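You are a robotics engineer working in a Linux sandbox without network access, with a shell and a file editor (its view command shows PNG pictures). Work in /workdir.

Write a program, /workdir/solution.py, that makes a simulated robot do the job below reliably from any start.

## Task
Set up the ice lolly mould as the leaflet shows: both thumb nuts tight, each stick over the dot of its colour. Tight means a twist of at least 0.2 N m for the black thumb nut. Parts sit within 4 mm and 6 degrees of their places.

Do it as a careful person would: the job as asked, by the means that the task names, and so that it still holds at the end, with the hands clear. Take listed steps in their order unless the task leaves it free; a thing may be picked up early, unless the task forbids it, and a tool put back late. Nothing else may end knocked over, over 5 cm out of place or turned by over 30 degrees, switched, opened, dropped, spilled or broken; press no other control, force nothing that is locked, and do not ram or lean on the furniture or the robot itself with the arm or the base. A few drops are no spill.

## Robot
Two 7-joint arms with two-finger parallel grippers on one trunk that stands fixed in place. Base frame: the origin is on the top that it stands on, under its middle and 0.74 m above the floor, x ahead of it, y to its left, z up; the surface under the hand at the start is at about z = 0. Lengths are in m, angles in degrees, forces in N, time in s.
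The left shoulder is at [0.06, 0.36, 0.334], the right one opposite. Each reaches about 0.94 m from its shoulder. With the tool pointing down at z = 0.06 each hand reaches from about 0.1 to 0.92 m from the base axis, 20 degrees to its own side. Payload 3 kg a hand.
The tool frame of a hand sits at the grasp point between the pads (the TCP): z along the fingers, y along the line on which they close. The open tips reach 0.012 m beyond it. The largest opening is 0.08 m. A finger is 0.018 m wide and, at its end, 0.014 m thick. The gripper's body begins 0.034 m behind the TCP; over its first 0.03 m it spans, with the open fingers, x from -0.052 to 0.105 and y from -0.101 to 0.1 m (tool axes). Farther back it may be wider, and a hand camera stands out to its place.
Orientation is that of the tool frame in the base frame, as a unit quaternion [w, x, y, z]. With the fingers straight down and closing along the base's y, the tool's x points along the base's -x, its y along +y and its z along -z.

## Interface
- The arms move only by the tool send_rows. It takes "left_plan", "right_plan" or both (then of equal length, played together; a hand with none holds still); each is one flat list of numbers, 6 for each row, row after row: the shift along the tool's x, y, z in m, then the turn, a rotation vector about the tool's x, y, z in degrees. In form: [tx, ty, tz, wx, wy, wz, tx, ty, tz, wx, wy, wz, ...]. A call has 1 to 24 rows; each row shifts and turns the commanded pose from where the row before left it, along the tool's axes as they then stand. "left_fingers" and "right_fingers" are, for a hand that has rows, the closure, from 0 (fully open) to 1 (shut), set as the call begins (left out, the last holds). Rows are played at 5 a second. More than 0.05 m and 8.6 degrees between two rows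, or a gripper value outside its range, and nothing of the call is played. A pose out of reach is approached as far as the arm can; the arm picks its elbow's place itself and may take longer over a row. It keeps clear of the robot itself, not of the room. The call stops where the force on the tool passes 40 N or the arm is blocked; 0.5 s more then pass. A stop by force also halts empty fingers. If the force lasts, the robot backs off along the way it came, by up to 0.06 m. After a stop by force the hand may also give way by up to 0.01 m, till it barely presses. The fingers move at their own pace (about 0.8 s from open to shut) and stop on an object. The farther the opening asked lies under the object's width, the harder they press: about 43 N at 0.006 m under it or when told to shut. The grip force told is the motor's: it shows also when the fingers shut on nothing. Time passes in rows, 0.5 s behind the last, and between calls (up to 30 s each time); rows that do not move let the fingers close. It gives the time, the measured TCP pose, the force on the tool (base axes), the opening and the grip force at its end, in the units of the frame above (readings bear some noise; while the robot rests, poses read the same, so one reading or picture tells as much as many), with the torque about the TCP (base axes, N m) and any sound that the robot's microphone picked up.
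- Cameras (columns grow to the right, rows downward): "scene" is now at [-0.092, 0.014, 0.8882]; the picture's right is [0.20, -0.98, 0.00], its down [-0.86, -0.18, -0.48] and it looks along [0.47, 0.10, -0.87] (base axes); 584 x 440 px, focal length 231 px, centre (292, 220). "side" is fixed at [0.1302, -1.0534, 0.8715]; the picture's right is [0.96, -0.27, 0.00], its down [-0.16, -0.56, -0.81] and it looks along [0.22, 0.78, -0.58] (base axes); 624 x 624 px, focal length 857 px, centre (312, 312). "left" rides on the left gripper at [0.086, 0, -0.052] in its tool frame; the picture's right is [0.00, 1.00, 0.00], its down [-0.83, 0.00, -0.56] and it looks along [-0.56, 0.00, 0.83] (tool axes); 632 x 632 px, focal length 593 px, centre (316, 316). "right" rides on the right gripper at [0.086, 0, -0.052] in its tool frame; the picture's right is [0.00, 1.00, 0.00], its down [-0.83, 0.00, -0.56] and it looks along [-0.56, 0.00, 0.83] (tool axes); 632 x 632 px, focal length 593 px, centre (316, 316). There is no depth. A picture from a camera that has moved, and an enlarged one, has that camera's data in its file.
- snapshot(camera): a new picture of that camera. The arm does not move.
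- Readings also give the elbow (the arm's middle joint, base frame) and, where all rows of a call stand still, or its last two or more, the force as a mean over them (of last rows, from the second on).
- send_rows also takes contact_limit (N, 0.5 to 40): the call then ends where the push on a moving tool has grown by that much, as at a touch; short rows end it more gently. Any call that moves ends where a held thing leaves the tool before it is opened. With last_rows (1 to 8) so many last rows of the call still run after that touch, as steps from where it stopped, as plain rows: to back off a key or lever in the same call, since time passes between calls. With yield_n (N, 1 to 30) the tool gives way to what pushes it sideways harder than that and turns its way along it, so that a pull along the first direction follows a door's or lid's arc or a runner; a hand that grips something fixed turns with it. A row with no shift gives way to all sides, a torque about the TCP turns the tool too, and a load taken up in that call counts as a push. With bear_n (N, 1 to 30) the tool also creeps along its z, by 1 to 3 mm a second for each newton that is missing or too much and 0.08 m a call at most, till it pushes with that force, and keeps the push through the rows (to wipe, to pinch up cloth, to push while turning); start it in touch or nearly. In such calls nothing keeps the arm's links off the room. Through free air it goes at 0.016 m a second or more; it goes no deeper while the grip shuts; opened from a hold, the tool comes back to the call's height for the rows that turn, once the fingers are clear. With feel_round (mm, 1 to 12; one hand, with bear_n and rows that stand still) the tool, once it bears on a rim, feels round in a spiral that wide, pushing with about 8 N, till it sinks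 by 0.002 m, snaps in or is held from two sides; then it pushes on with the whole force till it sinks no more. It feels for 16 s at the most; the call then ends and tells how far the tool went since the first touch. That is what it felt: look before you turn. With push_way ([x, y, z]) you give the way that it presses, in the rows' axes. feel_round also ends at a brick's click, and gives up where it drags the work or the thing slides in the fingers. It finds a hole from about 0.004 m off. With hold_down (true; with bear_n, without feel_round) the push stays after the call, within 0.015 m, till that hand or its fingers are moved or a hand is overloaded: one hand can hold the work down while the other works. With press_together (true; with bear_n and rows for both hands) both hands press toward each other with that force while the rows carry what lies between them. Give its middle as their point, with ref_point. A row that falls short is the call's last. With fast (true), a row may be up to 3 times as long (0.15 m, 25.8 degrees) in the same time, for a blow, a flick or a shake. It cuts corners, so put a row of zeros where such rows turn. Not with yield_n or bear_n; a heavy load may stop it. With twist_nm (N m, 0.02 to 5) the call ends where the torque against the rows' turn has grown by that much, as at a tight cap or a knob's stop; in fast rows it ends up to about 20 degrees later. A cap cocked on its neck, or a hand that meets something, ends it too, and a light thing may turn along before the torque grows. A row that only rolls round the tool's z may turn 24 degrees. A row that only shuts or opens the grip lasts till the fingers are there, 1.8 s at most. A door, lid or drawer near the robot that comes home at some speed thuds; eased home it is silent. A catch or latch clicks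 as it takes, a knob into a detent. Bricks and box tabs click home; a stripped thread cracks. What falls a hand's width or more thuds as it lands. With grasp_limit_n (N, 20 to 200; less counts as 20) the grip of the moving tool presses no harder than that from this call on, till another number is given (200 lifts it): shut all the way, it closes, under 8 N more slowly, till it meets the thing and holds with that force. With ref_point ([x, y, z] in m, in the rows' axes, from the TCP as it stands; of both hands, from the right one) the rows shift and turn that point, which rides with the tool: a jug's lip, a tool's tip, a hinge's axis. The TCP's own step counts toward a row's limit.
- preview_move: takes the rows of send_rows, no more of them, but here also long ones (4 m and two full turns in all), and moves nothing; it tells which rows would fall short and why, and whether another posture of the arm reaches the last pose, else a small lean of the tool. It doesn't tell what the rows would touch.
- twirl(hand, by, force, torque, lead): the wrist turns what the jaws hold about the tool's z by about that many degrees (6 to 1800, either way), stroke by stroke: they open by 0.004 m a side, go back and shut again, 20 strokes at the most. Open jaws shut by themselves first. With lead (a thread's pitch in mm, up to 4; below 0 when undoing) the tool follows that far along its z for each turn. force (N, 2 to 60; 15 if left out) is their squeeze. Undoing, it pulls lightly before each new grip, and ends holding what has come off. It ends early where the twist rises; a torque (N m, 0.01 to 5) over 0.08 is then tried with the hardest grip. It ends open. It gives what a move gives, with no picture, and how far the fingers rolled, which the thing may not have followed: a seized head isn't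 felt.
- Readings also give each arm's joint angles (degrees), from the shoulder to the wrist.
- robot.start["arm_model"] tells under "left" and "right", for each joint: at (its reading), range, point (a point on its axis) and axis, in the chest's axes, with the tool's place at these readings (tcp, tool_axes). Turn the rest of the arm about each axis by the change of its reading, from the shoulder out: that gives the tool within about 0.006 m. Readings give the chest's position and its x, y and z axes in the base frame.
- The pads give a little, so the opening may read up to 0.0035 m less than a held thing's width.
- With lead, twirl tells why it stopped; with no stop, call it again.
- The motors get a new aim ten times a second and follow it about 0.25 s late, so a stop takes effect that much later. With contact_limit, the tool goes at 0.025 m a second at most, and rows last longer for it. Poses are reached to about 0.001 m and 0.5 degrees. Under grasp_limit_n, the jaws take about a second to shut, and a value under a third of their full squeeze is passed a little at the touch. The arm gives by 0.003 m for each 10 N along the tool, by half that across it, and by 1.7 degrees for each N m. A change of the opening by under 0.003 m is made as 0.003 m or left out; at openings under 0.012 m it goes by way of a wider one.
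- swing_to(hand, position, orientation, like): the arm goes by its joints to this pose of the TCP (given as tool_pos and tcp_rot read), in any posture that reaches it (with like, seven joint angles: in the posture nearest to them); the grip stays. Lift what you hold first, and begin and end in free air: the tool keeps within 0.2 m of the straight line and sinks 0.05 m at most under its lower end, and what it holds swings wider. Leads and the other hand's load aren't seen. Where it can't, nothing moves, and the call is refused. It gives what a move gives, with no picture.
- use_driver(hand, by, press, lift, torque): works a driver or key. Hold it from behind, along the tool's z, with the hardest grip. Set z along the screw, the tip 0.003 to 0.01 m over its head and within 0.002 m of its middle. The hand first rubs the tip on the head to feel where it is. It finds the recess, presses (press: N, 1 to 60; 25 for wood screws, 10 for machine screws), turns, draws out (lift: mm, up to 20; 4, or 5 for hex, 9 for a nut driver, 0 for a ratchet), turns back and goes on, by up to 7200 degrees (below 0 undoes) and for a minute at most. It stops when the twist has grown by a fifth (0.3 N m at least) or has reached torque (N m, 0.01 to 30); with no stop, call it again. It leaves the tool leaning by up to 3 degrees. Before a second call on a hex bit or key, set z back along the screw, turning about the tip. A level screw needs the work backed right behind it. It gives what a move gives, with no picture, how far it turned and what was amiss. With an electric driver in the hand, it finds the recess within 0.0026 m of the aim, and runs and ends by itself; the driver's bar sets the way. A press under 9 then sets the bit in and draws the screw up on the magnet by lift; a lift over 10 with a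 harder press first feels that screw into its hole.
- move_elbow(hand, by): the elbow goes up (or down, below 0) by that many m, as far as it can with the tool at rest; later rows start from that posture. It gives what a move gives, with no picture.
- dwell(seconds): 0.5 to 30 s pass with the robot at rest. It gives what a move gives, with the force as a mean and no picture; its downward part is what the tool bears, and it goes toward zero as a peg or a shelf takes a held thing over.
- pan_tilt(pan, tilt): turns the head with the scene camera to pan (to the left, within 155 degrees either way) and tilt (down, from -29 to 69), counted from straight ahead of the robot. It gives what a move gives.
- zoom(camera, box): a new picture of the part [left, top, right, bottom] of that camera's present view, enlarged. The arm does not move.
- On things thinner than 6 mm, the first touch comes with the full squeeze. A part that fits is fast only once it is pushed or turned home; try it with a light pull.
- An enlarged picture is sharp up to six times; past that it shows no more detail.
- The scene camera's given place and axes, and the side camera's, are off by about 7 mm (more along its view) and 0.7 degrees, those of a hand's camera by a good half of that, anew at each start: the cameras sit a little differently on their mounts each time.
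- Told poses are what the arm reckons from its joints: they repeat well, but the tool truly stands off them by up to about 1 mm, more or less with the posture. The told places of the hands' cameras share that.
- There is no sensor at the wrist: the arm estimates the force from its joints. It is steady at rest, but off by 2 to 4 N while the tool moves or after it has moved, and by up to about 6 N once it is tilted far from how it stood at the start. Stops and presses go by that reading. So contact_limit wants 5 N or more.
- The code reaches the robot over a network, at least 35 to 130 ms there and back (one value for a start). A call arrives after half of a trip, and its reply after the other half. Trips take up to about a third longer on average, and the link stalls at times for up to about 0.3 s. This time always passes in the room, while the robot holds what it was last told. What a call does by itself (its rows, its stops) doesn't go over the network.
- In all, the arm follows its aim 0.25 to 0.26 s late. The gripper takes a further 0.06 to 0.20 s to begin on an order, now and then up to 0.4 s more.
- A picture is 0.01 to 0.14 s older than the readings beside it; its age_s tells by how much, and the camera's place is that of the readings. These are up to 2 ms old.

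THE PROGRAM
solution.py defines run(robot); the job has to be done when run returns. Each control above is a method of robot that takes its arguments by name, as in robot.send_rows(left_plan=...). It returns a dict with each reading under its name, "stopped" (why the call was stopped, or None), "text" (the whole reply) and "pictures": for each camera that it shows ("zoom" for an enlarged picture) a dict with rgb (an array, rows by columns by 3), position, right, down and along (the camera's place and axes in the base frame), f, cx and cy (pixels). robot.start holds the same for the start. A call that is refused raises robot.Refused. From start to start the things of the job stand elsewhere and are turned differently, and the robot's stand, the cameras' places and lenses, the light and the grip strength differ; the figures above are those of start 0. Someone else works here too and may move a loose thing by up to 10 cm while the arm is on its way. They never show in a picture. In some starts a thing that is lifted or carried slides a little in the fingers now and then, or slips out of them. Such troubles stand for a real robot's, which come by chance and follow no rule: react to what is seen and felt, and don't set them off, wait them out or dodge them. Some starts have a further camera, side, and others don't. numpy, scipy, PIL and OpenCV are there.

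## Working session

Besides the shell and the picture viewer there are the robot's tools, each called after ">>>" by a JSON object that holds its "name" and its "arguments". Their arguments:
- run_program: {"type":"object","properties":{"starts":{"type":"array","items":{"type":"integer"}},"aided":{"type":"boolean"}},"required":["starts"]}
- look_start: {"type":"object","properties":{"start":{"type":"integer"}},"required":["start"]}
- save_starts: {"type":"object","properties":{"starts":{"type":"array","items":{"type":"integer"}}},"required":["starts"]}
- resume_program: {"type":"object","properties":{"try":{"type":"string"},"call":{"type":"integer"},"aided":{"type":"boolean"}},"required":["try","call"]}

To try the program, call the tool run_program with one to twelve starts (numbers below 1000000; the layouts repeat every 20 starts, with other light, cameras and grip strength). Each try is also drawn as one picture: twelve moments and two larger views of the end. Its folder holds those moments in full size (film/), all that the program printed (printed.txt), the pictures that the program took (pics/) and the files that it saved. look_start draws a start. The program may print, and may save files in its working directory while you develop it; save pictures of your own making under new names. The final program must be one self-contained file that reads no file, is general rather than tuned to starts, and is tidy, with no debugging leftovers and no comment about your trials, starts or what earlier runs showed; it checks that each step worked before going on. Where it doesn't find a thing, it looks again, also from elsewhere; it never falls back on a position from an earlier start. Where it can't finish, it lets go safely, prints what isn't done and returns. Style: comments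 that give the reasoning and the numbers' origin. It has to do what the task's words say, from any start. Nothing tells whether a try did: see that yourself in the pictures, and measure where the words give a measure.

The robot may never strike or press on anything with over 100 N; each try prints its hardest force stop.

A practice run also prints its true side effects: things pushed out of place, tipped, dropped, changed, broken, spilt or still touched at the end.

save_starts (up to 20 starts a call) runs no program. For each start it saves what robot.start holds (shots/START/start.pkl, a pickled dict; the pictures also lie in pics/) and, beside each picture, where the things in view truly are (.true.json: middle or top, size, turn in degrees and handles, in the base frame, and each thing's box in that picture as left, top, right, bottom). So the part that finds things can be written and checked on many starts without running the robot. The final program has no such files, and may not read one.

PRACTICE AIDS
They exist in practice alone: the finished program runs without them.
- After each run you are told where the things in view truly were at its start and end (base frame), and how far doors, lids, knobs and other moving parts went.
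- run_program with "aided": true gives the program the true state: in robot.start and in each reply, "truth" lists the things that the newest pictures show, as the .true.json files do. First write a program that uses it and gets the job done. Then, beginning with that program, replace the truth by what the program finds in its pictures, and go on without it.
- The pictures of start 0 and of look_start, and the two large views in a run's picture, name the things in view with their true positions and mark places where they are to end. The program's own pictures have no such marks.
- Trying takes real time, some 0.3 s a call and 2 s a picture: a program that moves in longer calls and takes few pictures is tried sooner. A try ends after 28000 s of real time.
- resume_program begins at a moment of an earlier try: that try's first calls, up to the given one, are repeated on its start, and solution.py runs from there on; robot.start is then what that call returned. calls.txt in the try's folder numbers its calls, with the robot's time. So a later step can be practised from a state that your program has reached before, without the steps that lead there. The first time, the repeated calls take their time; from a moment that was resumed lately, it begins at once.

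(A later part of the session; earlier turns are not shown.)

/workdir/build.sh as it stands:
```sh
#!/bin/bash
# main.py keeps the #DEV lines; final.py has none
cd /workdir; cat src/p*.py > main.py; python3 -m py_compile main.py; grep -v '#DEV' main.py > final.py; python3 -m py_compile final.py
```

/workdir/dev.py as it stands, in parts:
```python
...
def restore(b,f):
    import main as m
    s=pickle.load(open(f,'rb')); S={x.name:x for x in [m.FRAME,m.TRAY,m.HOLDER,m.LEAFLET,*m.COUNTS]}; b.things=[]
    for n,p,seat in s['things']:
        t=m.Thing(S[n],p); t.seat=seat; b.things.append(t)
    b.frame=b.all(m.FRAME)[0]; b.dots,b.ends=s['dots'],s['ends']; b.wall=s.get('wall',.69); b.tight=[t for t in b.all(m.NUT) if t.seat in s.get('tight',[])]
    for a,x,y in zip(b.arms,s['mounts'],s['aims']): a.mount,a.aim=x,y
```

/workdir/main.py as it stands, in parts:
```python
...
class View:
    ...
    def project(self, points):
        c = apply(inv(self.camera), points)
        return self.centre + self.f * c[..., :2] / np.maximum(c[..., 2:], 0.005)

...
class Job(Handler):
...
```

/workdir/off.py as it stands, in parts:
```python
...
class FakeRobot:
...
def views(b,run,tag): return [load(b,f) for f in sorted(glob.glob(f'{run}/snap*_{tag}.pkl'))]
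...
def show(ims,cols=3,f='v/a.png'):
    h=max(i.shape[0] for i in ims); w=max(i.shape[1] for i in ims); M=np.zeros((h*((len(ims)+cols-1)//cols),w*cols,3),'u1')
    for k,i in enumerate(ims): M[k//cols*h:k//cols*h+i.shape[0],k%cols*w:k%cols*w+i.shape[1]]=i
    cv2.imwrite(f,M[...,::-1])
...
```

```bash
cd /workdir && cat src/p7*.py; cat dev.py off.py sol_dev.py e1.py; cat tr ln
```

```text
# ---------------------------------------------------------------- the job

LEAD = 1.25             # mm a turn: the studs are M8
LEAD_IN = 0.004         # how far a nut drops over a stud before its thread bites
TORQUE = 0.32           # N m: the 0.2 asked for, and a margin for the arm's estimate
NUT_Z = BAR_Z + NUT.depth
TOLERANCE = 0.004       # the task's, here applied to each corner of a part
NO_PLAN = (np.inf, None, None)      # a plan: its cost, the way to the part and the way on


def better(*plans):
    return min(plans, key=lambda plan: plan[0])


class Job(Handler):
    def __init__(self, robot):
        super().__init__(robot)
        self.tight = []

    def seats(self, shape):
        """The free seats for parts of one shape."""
        taken = [thing.seat for thing in self.all(shape)]
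        if shape is CUP:        # its foot is 4 mm narrower than the pocket on each side
            seats = [Seat(self.frame, i, pose(x, 0, RIM_Z), DECK_Z + CUP.depth - RIM_Z, 0.002)
                     for i, x in enumerate(PLACES)]
        elif shape is BAR:      # its holes are 1 mm wider than the studs
            seats = [Seat(self.frame, 0, pose(z=BAR_Z), STUD_Z - RIM_Z, 0.0008)]
        elif shape is NUT:
            seats = [Seat(self.frame, i, pose(x, 0, STUD_Z + NUT.depth - LEAD_IN), LEAD_IN, 0.001)
                     for i, x in enumerate(STUDS)]
        else:                   # the slots are 1.6 mm bigger than the blade, both ways
            seats = [Seat(bar, i, pose(x, 0, HANDLE), shape.depth - HANDLE, 0.0007)
                     for bar in self.seated(BAR) for i, x in enumerate(PLACES) if self.dots[i] == shape.key]
        return [seat for seat in seats if seat.index not in taken]

    def transfer(self, thing, pickup, seat):
        """The best plan that takes a part to a seat with one grip."""
        clutter = self.clutter(but=[thing])
        best = NO_PLAN
        for grip, arm in itertools.product(GRIPS[thing.shape], self.arms):
            up = 2 * grip.cost < best[0] - 0.5 and pickup(arm, grip)
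            down = up and up.cost + grip.cost < best[0] - 0.5 and self.way_in(arm, grip, thing, seat, clutter)
            if down:
                best = better(best, (up.cost + down.cost, up, down))
        return best

    def detour(self, thing, pickup, seat):
        """The best plan that takes a part to a spare place from which it can be taken on."""
        shape, clutter = thing.shape, self.clutter(but=[thing])
        holds = list(itertools.product(self.arms, GRIPS[shape]))
        ups = cheapest(pickup(*hold) for hold in holds)
        holds = [(arm, grip) for arm, grip in holds if shape is not NUT or heading(grip.at) == 0]
        onward = cheapest(self.way_in(*hold, thing, seat, clutter) for hold in holds)
        if onward and shape is CUP:     # one that lies is stood up first
            onward += cheapest(Way(10 + grip.cost, arm, grip) for arm, grip in holds
                               if stance(shape, grip, RESTS[shape][0]) is not None)

        def best_at(place, options, spread):
            pairs = [(way, self.way(way.arm, way.grip, thing, place @ where, spread, clutter))
                     for way, where in options]
            return better(NO_PLAN, *((a.cost + b.cost, a, b) for a, b in pairs if b))

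        for rest in RESTS[shape]:
            firsts, seconds = ([(way, where) for way in ways
                                if (where := stance(shape, way.grip, rest)) is not None][:4]
                               for ways in (ups, onward))
            best = NO_PLAN
            for count, place in enumerate(self.spare_places(shape, rest, clutter) if firsts and seconds else []):
                cost, up, down = best_at(place, firsts, RELEASE)
                if cost < best[0]:
                    best = better(best, (cost + best_at(place, seconds, SPREAD)[0], up, down))
                if count > 48 and best[1]:
                    break
            if best[1]:
                return best
        return NO_PLAN

    def advance(self, shape):
        """Seat one part of a shape, or else bring one to a better place."""
        save(self)  #DEV
        things, seats = self.held() or self.loose(shape), self.seats(shape)
        if not things:
            raise Trouble(f"no loose {shape.name} was found")
        pickups = [self.pickups(thing) for thing in things]
        plans = [[self.transfer(thing, pickup, seat) for seat in seats] for thing, pickup in zip(things, pickups)]
        # Pair all parts and seats, so that an easy move doesn't use up a part that a hard seat needs.
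        costs = np.array([[min(plan[0], 30) for plan in row] for row in plans])
        for i, j in sorted(zip(*linear_sum_assignment(costs)), key=lambda pair: costs[pair]):
            _, up, down = plans[i][j]
            if up:
                log('PLAN', shape.name, up.arm.side, round(up.cost, 1), round(down.cost, 1), up.grip.lean, down.short, seats[j].index, fmt(up.grip.at), fmt(things[i].pose))  #DEV
                self.pick_up(things[i], up)
                return self.put_in(seats[j], down)
            _, up, down = self.detour(things[i], pickups[i], seats[j])
            if up:
                log('DETOUR', shape.name, up.arm.side, round(up.cost, 1), round(down.cost, 1), up.grip.lean, fmt(up.grip.at), fmt(things[i].pose), fmt(down.where))  #DEV
                self.pick_up(things[i], up)
                return self.set_down(down)
        raise Trouble(f"no hand gets at the {shape.name}")

    def put_in(self, seat, way):
        """Take the held part to its seat, and see that it has gone home."""
        arm, thing = way.arm, way.arm.held
        self.travel(arm, way.joints)
        self.insert(seat, way)
        self.let_go(way)
        for _ in range(3):
            view = arm.look()
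            thing.pose = seat.pose
            if thing.shape is not BAR:
                thing.pose = self.see_base(seat.base, [view]) @ seat.local
            found, off = self.sits(thing, [view], seat.deep)
            if norm(off, axis=1).max() < TOLERANCE:
                thing.pose, thing.seat = seat.pose, seat.index
                return
            if thing.shape is NUT or off[:, 2].max() < 0.003:
                break
            thing.pose = found
            arm = self.ease_home(thing)
        raise Trouble(f"the {thing.shape.name} does not sit in its place")

    def sits(self, thing, views, rise=0.0):
        """A part's pose as seen at its place or up to rise over it, and how far off its corners are."""
        shape = thing.shape
        slack = (0.001, 0.001, 0.005, 1, 2, 1) if shape is BAR else (0.002, 0.002, 0.003, 2, 2, 2)
        score = 0
        for z in np.arange(0, rise + 0.001, 0.008):
            option = fit(shape, raised(thing.pose, z), views, slack, 20,
                         floor=BAR_Z if shape in STICKS.values() else 0)
            if option[1] > score + 0.1:
                found, score = option
        if score < 0.4:
            log('sits', shape.name, round(score, 2))  #DEV
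            raise Trouble(f"the {shape.name} is not to be seen in its place")
        off = apply(found, shape.solids[0]) - apply(thing.pose, shape.solids[0])
        log('sits', shape.name, fmt(inv(thing.pose) @ found), round(1000 * norm(off, axis=1).max(), 1), round(score, 2))  #DEV
        return found, off

    def ease_home(self, thing):
        """Take a part that hangs in its seat by its high end and feel it down; returns the arm."""
        clutter = self.clutter(but=[thing])
        ways = cheapest(self.way(arm, grip, thing, thing.pose, RELEASE, clutter)
                        for arm in self.arms for grip in GRIPS[thing.shape] if abs(grip.lean) <= 30)
        if not ways:
            raise Trouble(f"no hand gets at the {thing.shape.name}")
        way = min(ways, key=lambda way: way.cost - 1000 * (thing.pose @ way.grip.at)[2, 3])
        arm, goal = way.arm, thing.pose @ way.grip.tool
        log('EASE', arm.side, fmt(way.grip.at))  #DEV
        arm.fingers(way.grip.width + RELEASE)
        self.travel(arm, way.joints)
        arm.line(way.low)
        if not arm.line(goal, 0.02, touch=8):
            raise Trouble(f"the fingers met something on the way to the {thing.shape.name}")
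        arm.fingers(0)
        arm.held, arm.grip, arm.grasp = thing, way.grip, way.grip.tool
        self.feel_in(arm, 2)
        self.let_go(way)
        return arm

    def tighten(self, nut):
        """Run a nut down its stud, with the hand plumb over it, until the twist has risen."""
        save(self)  #DEV
        clutter, plan = self.clutter(but=[nut]), NO_PLAN
        for way in cheapest(self.way(arm, grip, nut, nut.pose, SPREAD, clutter)
                            for arm in self.arms for grip in GRIPS[NUT] if not grip.lean):
            # Strokes are as long as the wrist and the room for the hand's camera allow.
            poses = [nut.pose @ way.grip.tool @ pose(yaw=roll) for roll in range(0, 151, 15)]
            for stroke in (150, 105, 60, 30):
                if way.cost + 500 / stroke < plan[0]:
                    cost = self.reach(way.arm, poses[:1 + stroke // 15], 0.04, clutter)[0]
                    plan = better(plan, (way.cost + 500 / stroke + cost, way, stroke))
        _, way, stroke = plan
        if not way:
            raise Trouble("no hand gets over the thumb nut")
        arm, gap = way.arm, way.grip.width + SPREAD
        log('TIGHTEN', arm.side, round(plan[0], 1), stroke, way.joints.round())  #DEV
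        arm.fingers(gap)
        self.travel(arm, way.joints)
        self.see_base(self.frame, [arm.look()])
        start = raised(nut.pose @ way.grip.tool, 0.001)
        lowest = start[2, 3] + NUT_Z - nut.pose[2, 3]
        arm.line(raised(start, 0.02))
        if not arm.line(start, 0.02, touch=8):
            raise Trouble("the fingers met something on the way to the thumb nut")
        # From the lead-in to the bar it is 8 mm, or 6.4 turns; allow for ten.
        for _ in range(3600 // stroke):
            stopped = arm.call("twirl", hand=arm.side, by=stroke, torque=TORQUE, lead=LEAD)["stopped"]
            arm.aim = arm.tool
            if arm.gap < way.grip.width + 0.004:    # where it has no room, it ends with the jaws shut
                arm.fingers(gap)
            sunk = max(arm.aim[2, 3], lowest) - start[2, 3]
            start, nut.pose = raised(start, sunk), raised(nut.pose, sunk)
            if stopped:
                break
            arm.line(start, pace=20)
        arm.line(raised(arm.aim, 0.045), 0.05)
        if "rose to the torque" not in (stopped or ""):
            arm.barred += [way.low @ pose(yaw=roll) for roll in range(-30, 31, 15)]
            raise Trouble(f"the thumb nut did not get tight: {stopped}")
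        view = arm.look()
        nut.pose[2, 3] = NUT_Z
        self.see_base(self.frame, [view])
        self.confirm(nut, [view])
        self.tight.append(nut)

    def confirm(self, thing, views):
        """Check by eye that a seated part is in its place; if not, it counts as loose again."""
        index, thing.seat = thing.seat, None
        if norm(self.sits(thing, views)[1], axis=1).max() > TOLERANCE:
            raise Trouble(f"the {thing.shape.name} does not sit in its place")
        thing.seat = index

    def last_look(self):
        """Check the whole mould from both sides.  The bar keeps the cups in."""
        middle = apply(self.frame.pose, (0, 0, BAR_Z))
        arm = min(self.arms, key=lambda arm: abs(norm(middle - arm.shoulder) - 0.5))
        views = [self.view_of(arm, middle, heading(self.frame.pose) + side, 0.31) for side in (90, -90)]
        views = [view for view in views if view] or self.overhead()
        self.see_base(self.frame, views)
        for thing in self.seated(BAR, NUT, *STICKS.values()):
            self.confirm(thing, views)

    def undone(self):
        """What is left to do, in the leaflet's order, each with the step that does it."""
        left = []
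        for shape, count in COUNTS.items():
            if shape is NUT:
                left += [("a thumb nut is not tight", self.tighten, nut)
                         for nut in self.seated(NUT) if nut not in self.tight]
            left += [(f"a {shape.name} is not in its place", self.advance, shape)] * (count - len(self.seated(shape)))
        return left

    def lift(self, arm):
        """Bring a hand up from among the things, in short steps that the arm can make."""
        if not arm.held and arm.read("finger_force") > 5:
            arm.fingers(arm.gap + RELEASE)
        clutter = self.clutter()
        for _ in range(5):
            if arm.aim[2, 3] > CARRY_Z + (arm.held.shape.depth if arm.held else 0):
                return
            up = above(arm.aim, 0.035)
            steps = [up, arm.aim @ pose(z=-0.035), pose(*0.025 * unit(up[:2, 3] - arm.shoulder[:2])) @ up]
            steps.sort(key=lambda step: self.reach(arm, [step], arm.gap, clutter)[1] is None)
            arm.line(next(filter(arm.can_go, steps), arm.aim), 0.05)

    def work(self):
        """Do step after step.  After a trouble, look again and go on from what is seen."""
        surveys, troubles, fewest, fresh = 0, 0, np.inf, False
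        # Without a trouble there are 17 steps; a detour adds one.
        for _ in range(80):
            try:
                if not fresh:
                    self.robot.tag = 'review' if self.ends else 'survey'  #DEV
                    for arm in self.arms:
                        self.lift(arm)
                    if self.ends:
                        self.review()
                    else:
                        surveys += 1
                        self.survey(surveys - 1)
                fresh = False
                if not self.undone():
                    self.robot.tag = 'last'  #DEV
                    return self.last_look()
                _, step, what = self.undone()[0]
                self.robot.tag = getattr(what, 'name', 'twirl').split()[-1]  #DEV
                step(what)
                fresh = True
                if len(self.undone()) < fewest:
                    troubles, fewest = 0, len(self.undone())
            except Trouble as trouble:
                print(f"Trouble: {trouble}.")
                log('TROUBLE', trouble)  #DEV
                troubles += 1
                if troubles > 7:        # in a row, with nothing gained
                    return None

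    def leave(self):
        """Put down what is still held, and take the hands away."""
        for arm in sorted(self.arms, key=lambda arm: not arm.held):
            with contextlib.suppress(Trouble):
                self.lift(arm)
                if arm.held:
                    clutter = self.clutter()
                    rest = rigid((arm.aim @ inv(arm.grasp))[:3, :3], 0)
                    rest = raised(rest, -apply(rest, arm.held.shape.corners)[:, 2].min())
                    ways = (self.way(arm, arm.grip, arm.held, place @ rest, RELEASE, clutter)
                            for place in self.spare_places(arm.held.shape, rest, clutter))
< truncated lines 289-312 >
...robot.start; s.Refused=robot.Refused; s._n=0; s._L=open('log.txt','w'); s._last=dict(robot.start); s._t=time.time()
        global _L; _L=s._L
        s._last.pop('pictures',None); s.truth=robot.start.get('truth'); s.tag=''
        pickle.dump(s._last,open('start.pkl','wb'))
    def log(s,*a): print(*a,file=s._L,flush=True)
    def __getattr__(s,name):
        f=getattr(s._r,name)
        def g(**kw):
            try: r=f(**kw)
            except s.Refused as e:
                s.log('   REFUSED',name,e,{k:np.round(v,3).tolist() for k,v in kw.items() if k in('position','like')}); raise
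            s._n+=1
            if r.get('truth'): s.truth=r['truth']
            if name in('snapshot','zoom'):
                pickle.dump(dict(pictures=r['pictures'],truth=r.get('truth'),read=s._last,hand=kw['camera']),open(f'snap{s._n:04d}_{s.tag}.pkl','wb'))
                s.log(f'  #{s._n} {name} {kw}')
            elif name=='preview_move':
                if 'short' in r['text']: s.log(f'  #{s._n} preview',r['text'])
            else:
                s._last={k:v for k,v in r.items() if k not in('pictures','truth')}
                h=kw.get('hand') or ('left' if 'left_plan' in kw else 'right')
                ex=[l for l in r['text'].split('\n') if not l.startswith(('left_','right_','left joints','right joints','chest','head','time','stops so'))]
                k={a.split('_',1)[-1] if 'fing' in a else a:(round(b,3) if isinstance(b,float) else b) for a,b in kw.items() if not isinstance(b,list) and a!='hand'}
                s.log(f"  #{s._n} {r['time']} ({time.time()-s._t:.0f}) {name} {h[0]} {k or ''} p{r[h+'_tool_pos']} F{r[h+'_force']} g{r[h+'_finger_gap']}/{r[h+'_finger_force']} q{[round(a) for a in r[h+'_joint angles']]}",*(['!!']+ex if ex else []))
            return r
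        return g
def save(b):
    r=b.robot
    if not hasattr(r,'_n'): return
    pickle.dump(dict(things=[(t.shape.name,t.pose,t.seat) for t in b.things],mounts=[a.mount for a in b.arms],aims=[a.aim for a in b.arms],dots=b.dots,ends=b.ends,wall=b.wall,tight=[t.seat for t in b.tight]),open(f'state{r._n:04d}.pkl','wb'))
def restore(b,f):
    import main as m
    s=pickle.load(open(f,'rb')); S={x.name:x for x in [m.FRAME,m.TRAY,m.HOLDER,m.LEAFLET,*m.COUNTS]}; b.things=[]
    for n,p,seat in s['things']:
        t=m.Thing(S[n],p); t.seat=seat; b.things.append(t)
    b.frame=b.all(m.FRAME)[0]; b.dots,b.ends=s['dots'],s['ends']; b.wall=s.get('wall',.69); b.tight=[t for t in b.all(m.NUT) if t.seat in s.get('tight',[])]
    for a,x,y in zip(b.arms,s['mounts'],s['aims']): a.mount,a.aim=x,y
"""offline helpers"""
import pickle,glob,time,sys,re
from main import *
import main
np.set_printoptions(precision=3,suppress=True,linewidth=170)
def sub(f,a,b):
    s=open(f).read(); assert s.count(a)>=1,(f,a); open(f,'w').write(s.replace(a,b))
class FakeRobot:
    Refused=Exception
    def __init__(s,run): s.start=pickle.load(open(f'{run}/start.pkl','rb'))
def load(b,f):
    r=pickle.load(open(f,'rb')); h=r['hand']; b.arms[0].readings.update(r['read'])
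    v=View(list(r['pictures'].values())[0],{'left':b.arms[0],'right':b.arms[1]}.get(h)); v.truth=r.get('truth'); v.file=f; v.raw=list(r['pictures'].values())[0]['rgb']; return v
def views(b,run,tag): return [load(b,f) for f in sorted(glob.glob(f'{run}/snap*_{tag}.pkl'))]
def fmt(T): return '(%.1f %.1f %.1f y%.1f t%.1f)'%(*(T[:3,3]*1000),np.degrees(np.arctan2(T[1,0],T[0,0])),tilt(T))
def draw(v,items,scale=1,blockers=()):
    im=cv2.resize(v.raw,None,fx=scale,fy=scale,interpolation=cv2.INTER_CUBIC)
    for sh,T in items:
        p,w=v.edges(sh,T,blockers)
        for u in (v.project(apply(T,p))+0.5)*scale-0.5: cv2.circle(im,tuple(np.rint(u).astype(int).tolist()),0 if scale<2 else 1,(255,0,0),-1)
    return im[::-1,::-1].copy() if v.arm else im
def show(ims,cols=3,f='v/a.png'):
    h=max(i.shape[0] for i in ims); w=max(i.shape[1] for i in ims); M=np.zeros((h*((len(ims)+cols-1)//cols),w*cols,3),'u1')
    for k,i in enumerate(ims): M[k//cols*h:k//cols*h+i.shape[0],k%cols*w:k%cols*w+i.shape[1]]=i
    cv2.imwrite(f,M[...,::-1])
def terr(T,truth,name):
    d=[np.array(t['centre'][:2])-T[:2,3] for t in truth if t['name'].endswith(name)]
    return round(1000*min(map(norm,d)),1) if d else None
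def resurvey(run):
    """repeat the survey's reckoning on the saved pictures of a run"""
    b=Job(FakeRobot(run)); A=views(b,run,'survey')+views(b,run,'scene')+views(b,run,'frame'); sc=[v for v in A if not v.arm][0]; A=[v for v in A if v.arm]
    V=[v for v in A if v.tool[2,3]>.45]
    b.things=[Thing(LEAFLET,find_leaflet(sc,V))]
    b.frame=Thing(FRAME,level(best_fit(FRAME,V,pose(),UNCALIBRATED,b.blockers()),0)); b.things.append(b.frame); W=[]
    for a in b.arms[::-1]:
        L=[v for v in A if v.arm is a and v not in V]+[None]*4; b.view_of=lambda *x:L.pop(0)
        W+=b.calibrate(a,[v for v in V if v.arm is a],0)
    b.read_dots(W)
    b.ends=b.table_ends(V); b.find_boards(V); return b,V,sc
import dev
def at(run,n):
    """job state as last saved before call n, and the view of call n"""
    run=glob.glob(f'runs/{run:03d}_*')[0] if isinstance(run,int) else run
    b=Job(FakeRobot(run)); dev.restore(b,[f for f in sorted(glob.glob(run+'/state*')) if int(f[-8:-4])<=n][-1])
    return b,load(b,glob.glob(f'{run}/snap{n:04d}_*')[0])
import sys,traceback,os
os.environ['OMP_NUM_THREADS']='1'
sys.path.insert(0,'/workdir')
import main,dev
def run(robot):
    robot=dev.Proxy(robot)
    try: main.run(robot)
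    except Exception: dev.log('CRASH',traceback.format_exc()); print(traceback.format_exc()[-400:])
from off import sub
import re
def cut(f,a,b,new):
    s=open(f).read(); i=s.index(a); j=s.index(b,i) if b else len(s); open(f,'w').write(s[:i]+new+s[j:])
P1,P2,P3,P4,P5,P6,P7=[f'src/{n}.py' for n in 'p1_parts p2_vision p3_arm p4_plan p5_find p6_handle p7_job'.split()]
if __name__=='__main__':
  sub(P1,'import itertools\n','import functools\nimport itertools\n')
  sub(P1,'''CUP = Shape("cup", "dark", CUP_SOLIDS, [CUP_MOUTH], outlined=False)
''','''CUP = Shape("cup", "dark", CUP_SOLIDS, [CUP_MOUTH], outlined=False)
CUP_SIDE = Shape("cup", "any", CUP_SOLIDS)      # as it looks where its mouth doesn't show
''')
  sub(P2,'''            self.keys[name] = KEYS[name](*cv2.split(self.rgb))
''','''            key = KEYS[name](*cv2.split(self.rgb))
            # Against a stick, the differences among all other things must count for nothing.
            self.keys[name] = (key - PURITY[name] / 2 * self.rgb.max(2)).clip(0) if name in COLOURS else key
''')
  sub(P2,'''    def edges(self, shape''','''    def aspect(self, shape, where):
        """The shape as this camera has it: from under 20 degrees a cup's mouth is a sliver."""
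        eye = unit(apply(inv(where), self.camera[:3, 3]))
        return CUP_SIDE if shape is CUP and (eye[2] < 0.34 or tilt(where) > 25) else shape

    def edges(self, shape''')
  sub(P2,'''    x = np.zeros(len(slack))
''','''    x = np.zeros(len(slack))
    aspects = [view.aspect(shape, place(x)) for view in views]
''')
  sub(P2,'''[view.edges(shape, where, blockers, floor) for view in views]
        for view, (points, ways) in zip(views, edges):''','''[view.edges(shape, where, blockers, floor) for view, shape in zip(views, aspects)]
        for view, shape, (points, ways) in zip(views, aspects, edges):''')
  cut(P5,'    def floor(self','    def spot(','')
  sub(P4,'''    def hand_room(''','''    def floor(self, points):
        """The height of the table, or of the board on it, under each point."""
        height = np.zeros(np.shape(points)[:-1])
        for board in self.all(TRAY, HOLDER):
            over = np.abs(apply(inv(board.pose), points)) < board.shape.corners.max(0)
            height = np.where(over[..., 0] & over[..., 1], BOARD_Z, height)
        return height

    def hand_room(''')
  sub(P4,'corners[:, 2].min(), BENCH','(corners[:, 2] - self.floor(corners)).min(), BENCH')
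  sub(P4,'''        if any(near(tool, barred, 0.01, 5) for barred in arm.barred for tool in poses):
            return np.inf, None
''','''        if (any(self.hand_room(tool, gap, clutter) < 0.0004 for tool in poses[::-1])
                or any(near(tool, barred, 0.01, 5) for barred in arm.barred for tool in poses)):
            return np.inf, None
''')
  sub(P4,'''        if own < 0 or any(self.hand_room(tool, gap, clutter) < 0.0004 for tool in poses[::-1]):''','''        if own < 0:''')
  sub(P5,'''    if shape is CUP:        # the inside''','''    if view.aspect(shape, where) is CUP_SIDE:       # a mirror has no colour of its own
        return True
    if shape is CUP:        # the inside''')
  cut(P6,'class Grip:','class Way:','''class Grip:
    """A way to hold a part.  The hand may lean, but only about the line of its pads.

    at: a pose in the part's frame, with y along that line.  The fingers' corners come
    down to its origin, and go past it sideways by no more than past.
    """

    def __init__(self, at, lean, width, cost=0.0, past=1.0):
        c, s = np.cos(np.radians(lean)), np.sin(np.radians(lean))
        aside = np.sign(s) * max(0, 0.012 * abs(s) + 0.009 * abs(c) - past)
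        self.tool = at @ pose(aside, 0, 0.012 * c + 0.009 * abs(s)) @ DOWN @ pose(pitch=lean)
        self.at, self.lean, self.width = at, lean, width
        self.cost = cost + abs(lean) / 15


# Close to its own foot an arm reaches the table only with the hand leaning.  A part
# that lies is taken at 40 to 50 degrees, since the hand can then lean back as far to
# stand it up.  The grips beyond 60 degrees serve to lay it down somewhere better.
LEANS = (0, 10, -10, 20, -20, 25, -25, 30, -30, 40, -40, 45, -45, 50, -50, 60, -60)
ACROSS = (70, -70, 90, -90, 110, -110, 130, -130)
GRIPS = {
    # By the band over the flange.  Only the narrow ends are free between seated cups.
    CUP: [Grip(pose(0, 0, -0.011, yaw), lean, 0.045, 0, 0.011)
          for yaw in (0, 180) for lean in LEANS + ACROSS[:4]]
    + [Grip(pose(0, 0, -0.011, yaw), lean, 0.023, 0.5) for yaw in (90, 270) for lean in LEANS + ACROSS[:4]]
    + [Grip(pose(0, 0, -0.06, yaw), lean, width, 0, 0.007) for lean in ACROSS
       for yaw, width in ((0, 0.0415), (180, 0.0415), (90, 0.0205), (270, 0.0205))],
    # The tips end just short of the underside, which comes to lie on the cups' rims.
    # At the bar's middle the palm would meet the sticks in the tray.
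    BAR: [Grip(pose(x, 0, -0.0068, yaw), lean, 0.03, abs(x) / 0.06 + 5 * (abs(x) > 0.06))
          for x in (0, 0.03, -0.03, 0.06, -0.06, 0.1, -0.1) for yaw in (0, 180)
          for lean in (0, 15, -15, 30, -30, 45, -45)],
    NUT: [Grip(pose(0, 0, -0.013, yaw), lean, 0.026, 0, 0.012)
          for yaw in range(0, 360, 15) for lean in LEANS[:-2]],
    # By the handle's faces; lying flat it offers only the edges of handle and blade.
    **dict.fromkeys(STICKS.values(), [
        Grip(pose(0, 0, -0.02, yaw), lean, 0.006, 0, 0.005 if abs(lean) > 35 else 1)
        for yaw in (90, 270) for lean in LEANS + ACROSS] + [
        Grip(pose(0, 0, z, yaw), lean, width, 1, 0.0027) for yaw in (0, 180)
        for z, width, leans in ((-0.026, 0.013, LEANS[9:] + ACROSS[:6]),
                                (-0.068, 0.0095, ACROSS), (-0.1, 0.0095, ACROSS)) for lean in leans])}
GRIPS = {shape: sorted(grips, key=lambda grip: grip.cost) for shape, grips in GRIPS.items()}


''')
  cut(P6,'    def pickups(','    def see(','''    def pickups(self, thing):
        """A function that gives the way of an arm and a grip to a loose part."""
        clutter = self.clutter(but=[thing])
        return functools.cache(lambda arm, grip: self.way(arm, grip, thing, thing.pose, SPREAD, clutter))

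''')
  sub(P6,'''        shape, grasp = arm.held.shape, arm.grasp
''','''        shape, grasp = arm.held.shape, arm.grasp
        if shape in STICKS.values():        # it may have swivelled: find where its colour ends
            def ending(swivel):
                where = view.tool @ pose(pitch=swivel) @ inv(grasp)
                corner = np.copysign(0.00475, apply(inv(where), view.camera[:3, 3])[1]) * (arm.width < 0.008)
                before, beyond = (view.share(apply(where, grid([0], [corner], -shape.depth + way * np.arange(1, 9))),
                                             shape.key) for way in (0.0015, -0.0015))
                return before - beyond - abs(swivel) / 100

            grasp = grasp @ pose(pitch=-max(np.arange(-20, 20, 0.5), key=ending))
''')
  sub(P6,'''(1000 * (inv(view.tool) @ where @ grasp)[:3, 3]).round(1), rotvec(inv(view.tool) @ where @ grasp)''','''(1000 * (inv(view.tool) @ where @ arm.grasp)[:3, 3]).round(1), rotvec(inv(view.tool) @ where @ arm.grasp)''')
  cut(P7,'        for up in pickups:','    def detour','''        for grip, arm in itertools.product(GRIPS[thing.shape], self.arms):
            up = 2 * grip.cost < best[0] - 0.5 and pickups(arm, grip)
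            if up and up.cost + grip.cost < best[0] - 0.5:
                for down in cheapest(self.way(arm, grip, thing, goal, RELEASE, clutter, seat.deep + 0.01)
                                     for goal in seat.goals(thing.shape))[:1]:
                    best = min(best, (up.cost + down.cost, up, down), key=lambda entry: entry[0])
        return best

''')
  sub(P7,'''        finals = cheapest(''','''        pickups = cheapest(pickups(arm, grip) for arm in self.arms for grip in GRIPS[thing.shape])
        finals = cheapest(''')
  cut(P7,'        for way in ways:        # a stroke','        if not ways:','''        for way in ways:        # a stroke rolls the hand on by up to half a turn
            strokes = [nut.pose @ way.grip.tool @ pose(yaw=roll) for roll in range(0, 181, 15)]
            way.cost += sum(min(10, self.reach(way.arm, strokes[:count], 0.04, clutter)[0])
                            for count in (7, 10, 13))
''')
  sub(P7,'''        # From the lead-in to the bar it is 8 mm, or 6.4 turns.
        for degrees in (1800, 900):
            reply = arm.call("twirl", hand=arm.side, by=degrees,''','''        # From the lead-in to the bar it is 8 mm, or 6.4 turns; a call lasts for two or three.
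        for _ in range(5):
            reply = arm.call("twirl", hand=arm.side, by=1800,''')
#!/bin/bash
# troubles of a batch, with the plan before each
for d in runs/$1_*; do echo "== $d"; grep -E '^(PLAN|DETOUR|TIGHTEN|TROUBLE|FALLEN|CRASH|EASE|PUSH)|^  #' $d/log.txt | awk '/^  #/{n=$1;next} /^(PLAN|DETOUR|TIGHTEN|PUSH)/{p=$0; sub(/ \(.*/,"",p);next} {print n, "[" p "]", $0; p=""}' | sed 's/TROUBLE //; s/; the commanded.*//' | uniq -f1 -c | cut -c7-${W:-190}; done
#!/bin/bash
# ln RUN from to : log lines between call numbers
awk -v a=$2 -v b=$3 '/^  #/{n=substr($1,2)+0} n>=a&&n<=b' runs/$1/log.txt | grep -v -e snapshot -e '^  File' -e '^    ' | sed 's/: the force on the tool changed by as much.*//; s/; the commanded.*//; s/send_rows/rows/; s/grasp_limit_n/lim/; s/, / /g; s/ ([0-9]*)//' | sed "s/^  //" | cut -c1-${W:-230}
```

```bash
cd /workdir && tail -22 src/p7_job.py; head -8 dev.py; ./tr 018; grep -n "left the tool" runs/0{16,17,18}_*/log.txt | cut -c1-220
```

```text
                self.lift(arm)
                if arm.held:
                    clutter = self.clutter()
                    rest = rigid((arm.aim @ inv(arm.grasp))[:3, :3], 0)
                    rest = raised(rest, -apply(rest, arm.held.shape.corners)[:, 2].min())
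                    ways = (self.way(arm, arm.grip, arm.held, place @ rest, RELEASE, clutter)
                            for place in self.spare_places(arm.held.shape, rest, clutter))
                    for way in itertools.islice(filter(None, ways), 1):
                        self.set_down(way)
            with contextlib.suppress(Trouble):
                if not arm.held:
                    self.travel(arm, arm.rest)


def run(robot):
    job = Job(robot)
    try:
        job.work()
    finally:
        job.leave()
    left = [text for text, _, _ in job.undone()]
    print("Not done: " + "; ".join(left) + "." if left else "The mould is set up, and both nuts are tight.")
"""dev harness: logging proxy round the robot"""
import pickle,time,numpy as np,builtins
_L=None
def log(*a):
    if _L: print(*a,file=_L,flush=True)
def fmt(T): return '(%.1f %.1f %.1f y%.1f t%.1f)'%(*(T[:3,3]*1000),np.degrees(np.arctan2(T[1,0],T[0,0])),np.degrees(np.arccos(np.clip(T[2,2],-1,1))))
class Proxy:
    def __init__(s,robot):
== runs/018_start16
1 #64 [PLAN cup left 0.1 0.0 0 0 3] the cup slipped out of the fingers
1 #130 [PLAN cup right 0.1 0.2 0 0 5] the cup slipped out of the fingers
1 #267 [PLAN cup left 4.3 1.6 20 0 0] no loose cup was found
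7 #288 [] no loose cup was found
== runs/018_start18
1 #164 [PLAN cup left 1.4 1.6 -20 0 1] the cup slipped out of the fingers
1 #231 [DETOUR cup right 4.6 2.2 -25] the cup slipped out of the fingers
7 #257 [] no loose cup was found
runs/016_start0/log.txt:223:  #166 275.2 (296) send_rows l  p[0.2324, 0.5873, 0.1167] F[-0.1, 0.5, 0.4] g0.0182/0.1 q[-71, -14, 17, 171, 37, 32, 41] !! stopped in row 3 (left hand): the held thing left the tool; the comm
runs/016_start7/log.txt:147:  #116 204.0 (223) swing_to l  p[0.3841, -0.0567, 0.2377] F[-0.2, 0.8, 0.2] g0.0/19.8 q[43, 4, 10, 129, -2, 47, 21] !! heard: thud stopped (left hand): the held thing left the tool; the comman
runs/017_start1/log.txt:484:  #343 715.1 (996) send_rows l  p[0.2845, -0.3339, 0.206] F[0.4, -0.6, 1.1] g0.0/19.5 q[30, 66, 72, 75, -62, 80, -195] !! left hand out of reach, approached as far as the arm can: row 5 (row 5
runs/017_start1/log.txt:504:main.Trouble: the left arm fell short: stopped in row 6 (left hand): the held thing left the tool; the commanded pose is now the measured one
runs/017_start2/log.txt:67:  #62 120.0 (200) send_rows l  p[0.485, 0.7256, 0.2335] F[-0.4, -0.2, -0.5] g0.0138/0.1 q[-36, 9, -4, 123, 1, 48, -60] !! heard: thud stopped in row 4 (left hand): the held thing left the tool;
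runs/017_start6/log.txt:481:  #342 691.2 (942) swing_to l  p[0.3687, 0.4196, 0.2796] F[0.9, 0.9, 1.2] g0.0/23.0 q[35, -52, -46, 159, -35, 70, 49] !! heard: thud stopped (left hand): the held thing left the tool; the comm
runs/017_start6/log.txt:516:main.Trouble: the left arm fell short: stopped (left hand): the held thing left the tool; the commanded pose is now the measured one
runs/018_start16/log.txt:72:  #64 113.2 (97) send_rows l  p[0.1726, -0.1159, 0.1132] F[-2.0, 0.0, 1.2] g0.0215/0.1 q[73, 13, 4, 140, -2, 27, -112] !! stopped in row 3 (left hand): the held thing left the tool; the comman
runs/018_start16/log.txt:157:  #130 224.7 (204) send_rows r  p[0.3286, 0.2963, 0.1128] F[0.5, -1.0, 0.8] g0.017/0.0 q[67, 43, 1, 88, -1, 49, -59] !! stopped in row 3 (right hand): the held thing left the tool; the comman
runs/018_start18/log.txt:228:  #164 267.6 (244) send_rows l  p[0.329, -0.0305, 0.1157] F[0.7, 0.7, 0.4] g0.0158/0.1 q[46, 18, 11, 128, -12, 54, -191] !! stopped in row 3 (left hand): the held thing left the tool; the com
runs/018_start18/log.txt:315:  #231 387.3 (365) send_rows r  p[0.1141, 0.2367, 0.1191] F[-0.8, 1.6, 0.9] g0.0/18.2 q[48, 30, 29, 128, -54, 5, 29] !! stopped in row 3 (right hand): the held thing left the tool; the comman
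```

```bash
cd /workdir && ./ln 018_start16 56 66; ./ln 018_start16 124 132;  ./ln 018_start18 158 166; ./ln 018_start18 222 233; grep -h -n "heard" runs/01[678]_*/log.txt | cut -c1-200 | head -20
```

```text
#56 104.5 swing_to l  p[0.1726 -0.1166 0.233] F[0.2 0.2 0.8] g0.0611/0.1 q[75 -2 2 137 0 45 -113]
#57 105.2 rows l  p[0.1728 -0.1166 0.2329] F[-0.7 1.1 0.6] g0.0611/0.1 q[75 -2 2 137 0 45 -113]
see cup (173.2 -116.3 81.9 y170.1 t0.0) (173.2 -116.2 81.7 y170.0 t0.0) 0.92 True
#59 107.1 rows l  p[0.1733 -0.1161 0.1166] F[-1.6 1.1 2.0] g0.0611/0.2 q[74 13 3 140 -1 28 -112]
#60 107.9 rows l  p[0.1731 -0.1163 0.1174] F[-1.6 1.1 2.1] g0.0611/0.0 q[74 12 3 140 -1 28 -112]
see cup (173.2 -116.2 81.7 y170.0 t0.0) (173.4 -116.1 82.4 y170.1 t0.1) 0.94 True
 both (173.5 -116.1 82.5 y170.0 t0.1)
#62 110.3 rows l {'contact_limit': 8} p[0.1736 -0.1166 0.0836] F[-1.2 0.1 2.0] g0.0611/0.1 q[74 18 3 139 -2 23 -112]
#63 112.0 rows l {'lim': 200 'fingers': 1.0} p[0.1733 -0.1165 0.0836] F[-0.7 0.4 2.5] g0.0451/30.6 q[74 18 3 139 -2 23 -112]
#64 113.2 rows l  p[0.1726 -0.1159 0.1132] F[-2.0 0.0 1.2] g0.0215/0.1 q[73 13 4 140 -2 27 -112] !! stopped in row 3 (left hand): the held thing left the tool
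TROUBLE the cup slipped out of the fingers
#66 114.6 rows l  p[0.1726 -0.1154 0.1477] F[-0.5 0.8 1.3] g0.0/23.8 q[72 8 4 140 -1 32 -112]
see cup (328.7 295.8 81.9 y127.8 t0.0) (328.8 296.3 83.0 y127.8 t0.0) 1.0 True
#125 218.3 rows r  p[0.3288 0.2964 0.1187] F[-0.4 0.2 1.4] g0.0611/0.1 q[66 43 2 88 -2 50 -59]
#126 219.1 rows r  p[0.3289 0.2961 0.1186] F[-0.1 0.1 0.9] g0.0611/0.0 q[66 42 2 88 -2 50 -59]
see cup (328.8 296.3 83.0 y127.8 t0.0) (329.1 296.6 82.4 y127.9 t0.0) 0.98 True
 both (328.9 296.7 82.3 y127.8 t0.0)
#128 221.6 rows r {'contact_limit': 8} p[0.3289 0.2967 0.0827] F[0.5 -0.3 0.4] g0.0611/0.1 q[67 46 1 87 -1 46 -60]
#129 223.2 rows r {'lim': 200 'fingers': 1.0} p[0.3291 0.2967 0.0826] F[0.4 -0.2 0.7] g0.045/30.8 q[67 46 1 87 -1 46 -60]
#130 224.7 rows r  p[0.3286 0.2963 0.1128] F[0.5 -1.0 0.8] g0.017/0.0 q[67 43 1 88 -1 49 -59] !! stopped in row 3 (right hand): the held thing left the tool
TROUBLE the cup slipped out of the fingers
#132 226.2 rows r  p[0.3285 0.2961 0.1477] F[0.7 0.1 1.3] g0.0/21.9 q[66 40 2 88 -2 52 -59]
see cup (329.1 -28.6 81.8 y101.9 t0.0) (328.5 -27.7 81.4 y102.9 t0.0) 1.0 True
#159 261.4 rows l  p[0.3287 -0.03 0.1199] F[0.3 0.4 1.3] g0.0612/0.1 q[47 17 10 128 -12 55 -191]
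#160 262.1 rows l  p[0.3287 -0.0299 0.1196] F[0.3 0.5 1.2] g0.0612/0.0 q[47 17 10 128 -12 55 -191]
see cup (328.5 -27.7 81.4 y102.9 t0.0) (328.4 -28.4 82.3 y103.1 t0.1) 0.97 True
 both (328.4 -28.5 82.4 y103.1 t0.1)
#162 264.6 rows l {'contact_limit': 8} p[0.3288 -0.0307 0.0853] F[0.9 0.8 1.4] g0.0612/0.1 q[47 22 10 128 -13 51 -190]
#163 266.3 rows l {'lim': 200 'fingers': 1.0} p[0.3287 -0.0308 0.0856] F[0.7 1.2 2.0] g0.0453/23.3 q[47 22 10 128 -14 50 -189]
#164 267.6 rows l  p[0.329 -0.0305 0.1157] F[0.7 0.7 0.4] g0.0158/0.1 q[46 18 11 128 -12 54 -191] !! stopped in row 3 (left hand): the held thing left the tool
TROUBLE the cup slipped out of the fingers
#166 269.0 rows l  p[0.3286 -0.0301 0.1505] F[1.5 0.4 -0.1] g0.0/18.0 q[46 14 12 128 -11 58 -192]
#222 377.6 swing_to r  p[0.1719 0.1528 0.2554] F[-0.1 1.1 1.0] g0.0385/0.0 q[-26 23 98 144 -35 20 3]
#223 378.9 rows r  p[0.1207 0.1829 0.2357] F[1.4 2.3 2.8] g0.0385/0.1 q[-4 17 83 141 -31 15 7]
#224 379.7 rows r  p[0.1207 0.1828 0.2357] F[1.4 2.3 2.7] g0.0385/0.0 q[-4 17 83 141 -31 15 7]
see cup (113.9 238.1 81.8 y6.9 t0.0) (113.5 237.9 81.3 y5.5 t0.0) 1.0 True
#226 381.6 rows r  p[0.1134 0.2372 0.1197] F[-1.2 1.6 2.8] g0.0385/0.2 q[48 30 30 127 -54 5 29]
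#227 382.3 rows r  p[0.1142 0.2371 0.1198] F[-0.1 1.2 2.5] g0.0385/0.1 q[48 30 30 128 -54 5 29]
see cup (113.5 237.9 81.3 y5.5 t0.0) (113.8 237.3 81.9 y5.6 t0.1) 0.98 True
 both (113.8 237.3 81.9 y5.6 t0.1)
#229 384.9 rows r {'contact_limit': 8} p[0.1138 0.2368 0.0886] F[-2.5 3.0 1.5] g0.0385/0.1 q[55 33 21 125 -59 1 34]
#230 385.9 rows r {'lim': 200 'fingers': 1.0} p[0.1138 0.2369 0.0886] F[-2.3 3.1 1.5] g0.0229/22.8 q[55 33 21 125 -59 1 34]
#231 387.3 rows r  p[0.1141 0.2367 0.1191] F[-0.8 1.6 0.9] g0.0/18.2 q[48 30 29 128 -54 5 29] !! stopped in row 3 (right hand): the held thing left the tool
TROUBLE the cup slipped out of the fingers
#232 388.7 rows r {'lim': 200 'fingers': 0.887} p[0.1139 0.2368 0.1191] F[-0.8 1.5 1.0] g0.0099/0.0 q[48 30 29 128 -54 5 29]
147:  #116 204.0 (223) swing_to l  p[0.3841, -0.0567, 0.2377] F[-0.2, 0.8, 0.2] g0.0/19.8 q[43, 4, 10, 129, -2, 47, 21] !! heard: thud stopped (left hand): the held thing left the tool; the commanded 
67:  #62 120.0 (200) send_rows l  p[0.485, 0.7256, 0.2335] F[-0.4, -0.2, -0.5] g0.0138/0.1 q[-36, 9, -4, 123, 1, 48, -60] !! heard: thud stopped in row 4 (left hand): the held thing left the tool; the
481:  #342 691.2 (942) swing_to l  p[0.3687, 0.4196, 0.2796] F[0.9, 0.9, 1.2] g0.0/23.0 q[35, -52, -46, 159, -35, 70, 49] !! heard: thud stopped (left hand): the held thing left the tool; the commande
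```

```bash
cd /workdir && export OMP_NUM_THREADS=1 && cat > t1.py <<'E'
from off import *
ims=[]
for run in ['018_start16','018_start18','016_start0','017_start17']:
    run='runs/'+run
    b=Job(FakeRobot(run)); st=sorted(glob.glob(run+'/state*')); dev.restore(b,st[-1])
    V=views(b,run,'review')[-6:]
    print(run,len(V),st[-1])
    tr=[t for v in V if v.truth for t in v.truth if 'cup' in t['name'] and 'holder' not in t['name']]
    d={t['name']:t for t in tr}
    for t in d.values():
        if t['centre'][2]<.035 or t['size'][2]<.07: print({k:v for k,v in t.items() if k not in ('box',)})
E
python3 t1.py; ls runs/018_start16 | head -30
```

```text
runs/018_start16 6 runs/018_start16/state0420.pkl
runs/018_start18 6 runs/018_start18/state0389.pkl
runs/016_start0 6 runs/016_start0/state0275.pkl
runs/017_start17 6 runs/017_start17/state0393.pkl
calls.txt
film
film.png
log.txt
pics
printed.txt
snap0006_survey.pkl
snap0009_survey.pkl
snap0012_survey.pkl
snap0015_survey.pkl
snap0020_survey.pkl
snap0023_survey.pkl
snap0026_survey.pkl
snap0029_survey.pkl
snap0032_survey.pkl
snap0035_survey.pkl
snap0038_survey.pkl
snap0044_survey.pkl
snap0047_survey.pkl
snap0050_survey.pkl
snap0053_survey.pkl
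snap0058_cup.pkl
snap0061_cup.pkl
snap0072_review.pkl
snap0075_review.pkl
snap0078_review.pkl
snap0083_review.pkl
snap0086_review.pkl
snap0089_review.pkl
snap0096_cup.pkl
```

```bash
cd /workdir && export OMP_NUM_THREADS=1 && cat > t1.py <<'E'
from off import *
ims=[]
for run,p in [('018_start16',(.413,.321,0)),('018_start18',(.147,.246,0)),('016_start0',(.2324,.5873,0)),('017_start17',(.171,.469,0))]:
    run='runs/'+run
    b=Job(FakeRobot(run)); st=sorted(glob.glob(run+'/state*')); dev.restore(b,st[-1])
    V=views(b,run,'review')[-6:]
    print(run,V[0].truth and V[0].truth[:1])
    V.sort(key=lambda v:norm(v.project(np.array(p))-316))
    for v in V[:2]: ims.append(v.raw[::-1,::-1][:, :].copy())
show([cv2.resize(i,None,fx=.75,fy=.75,interpolation=cv2.INTER_AREA) for i in ims],4)
E
python3 t1.py; df -h /workdir | tail -1
```

```text
runs/018_start16 [{'name': 'lolly mould frame', 'centre': [0.365, -0.234, 0.056], 'size': [0.28, 0.12, 0.111], 'yaw': -87.0, 'tilt': 0, 'foot_top_z': [0.0, 0.111]}]
runs/018_start18 [{'name': 'lolly mould frame', 'centre': [0.16, -0.134, 0.056], 'size': [0.28, 0.12, 0.111], 'yaw': 3.0, 'tilt': 0, 'foot_top_z': [0.0, 0.111]}]
runs/016_start0 [{'name': 'lolly mould frame', 'centre': [0.291, 0.13, 0.056], 'size': [0.28, 0.12, 0.111], 'yaw': -90.0, 'tilt': 0, 'foot_top_z': [0.0, 0.111]}]
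runs/017_start17 [{'name': 'lolly mould frame', 'centre': [0.31, 0.219, 0.056], 'size': [0.28, 0.12, 0.111], 'yaw': 0.0, 'tilt': 0, 'foot_top_z': [0.0, 0.111]}]
/dev/vda        252G  4.1G   78G   6% /
```

View /workdir/v/a.png

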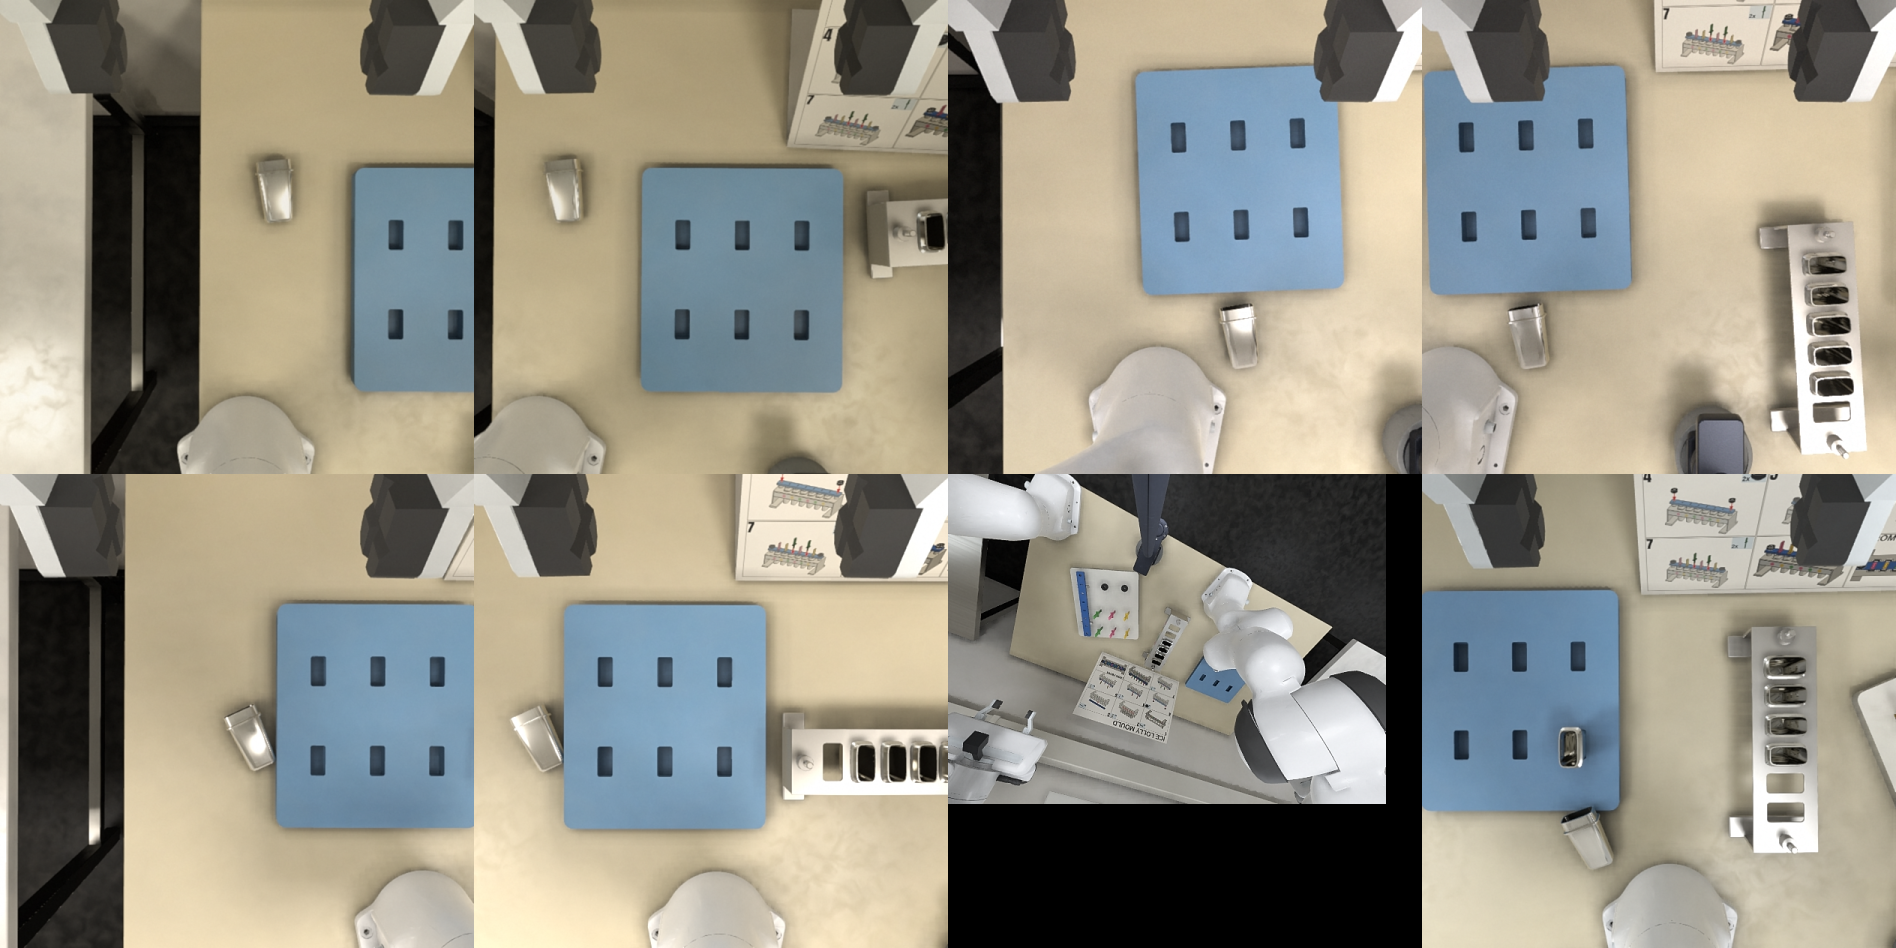

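```bash
cd /workdir && ./build.sh && cp sol_dev.py solution.py
```

```text
(no output)
```

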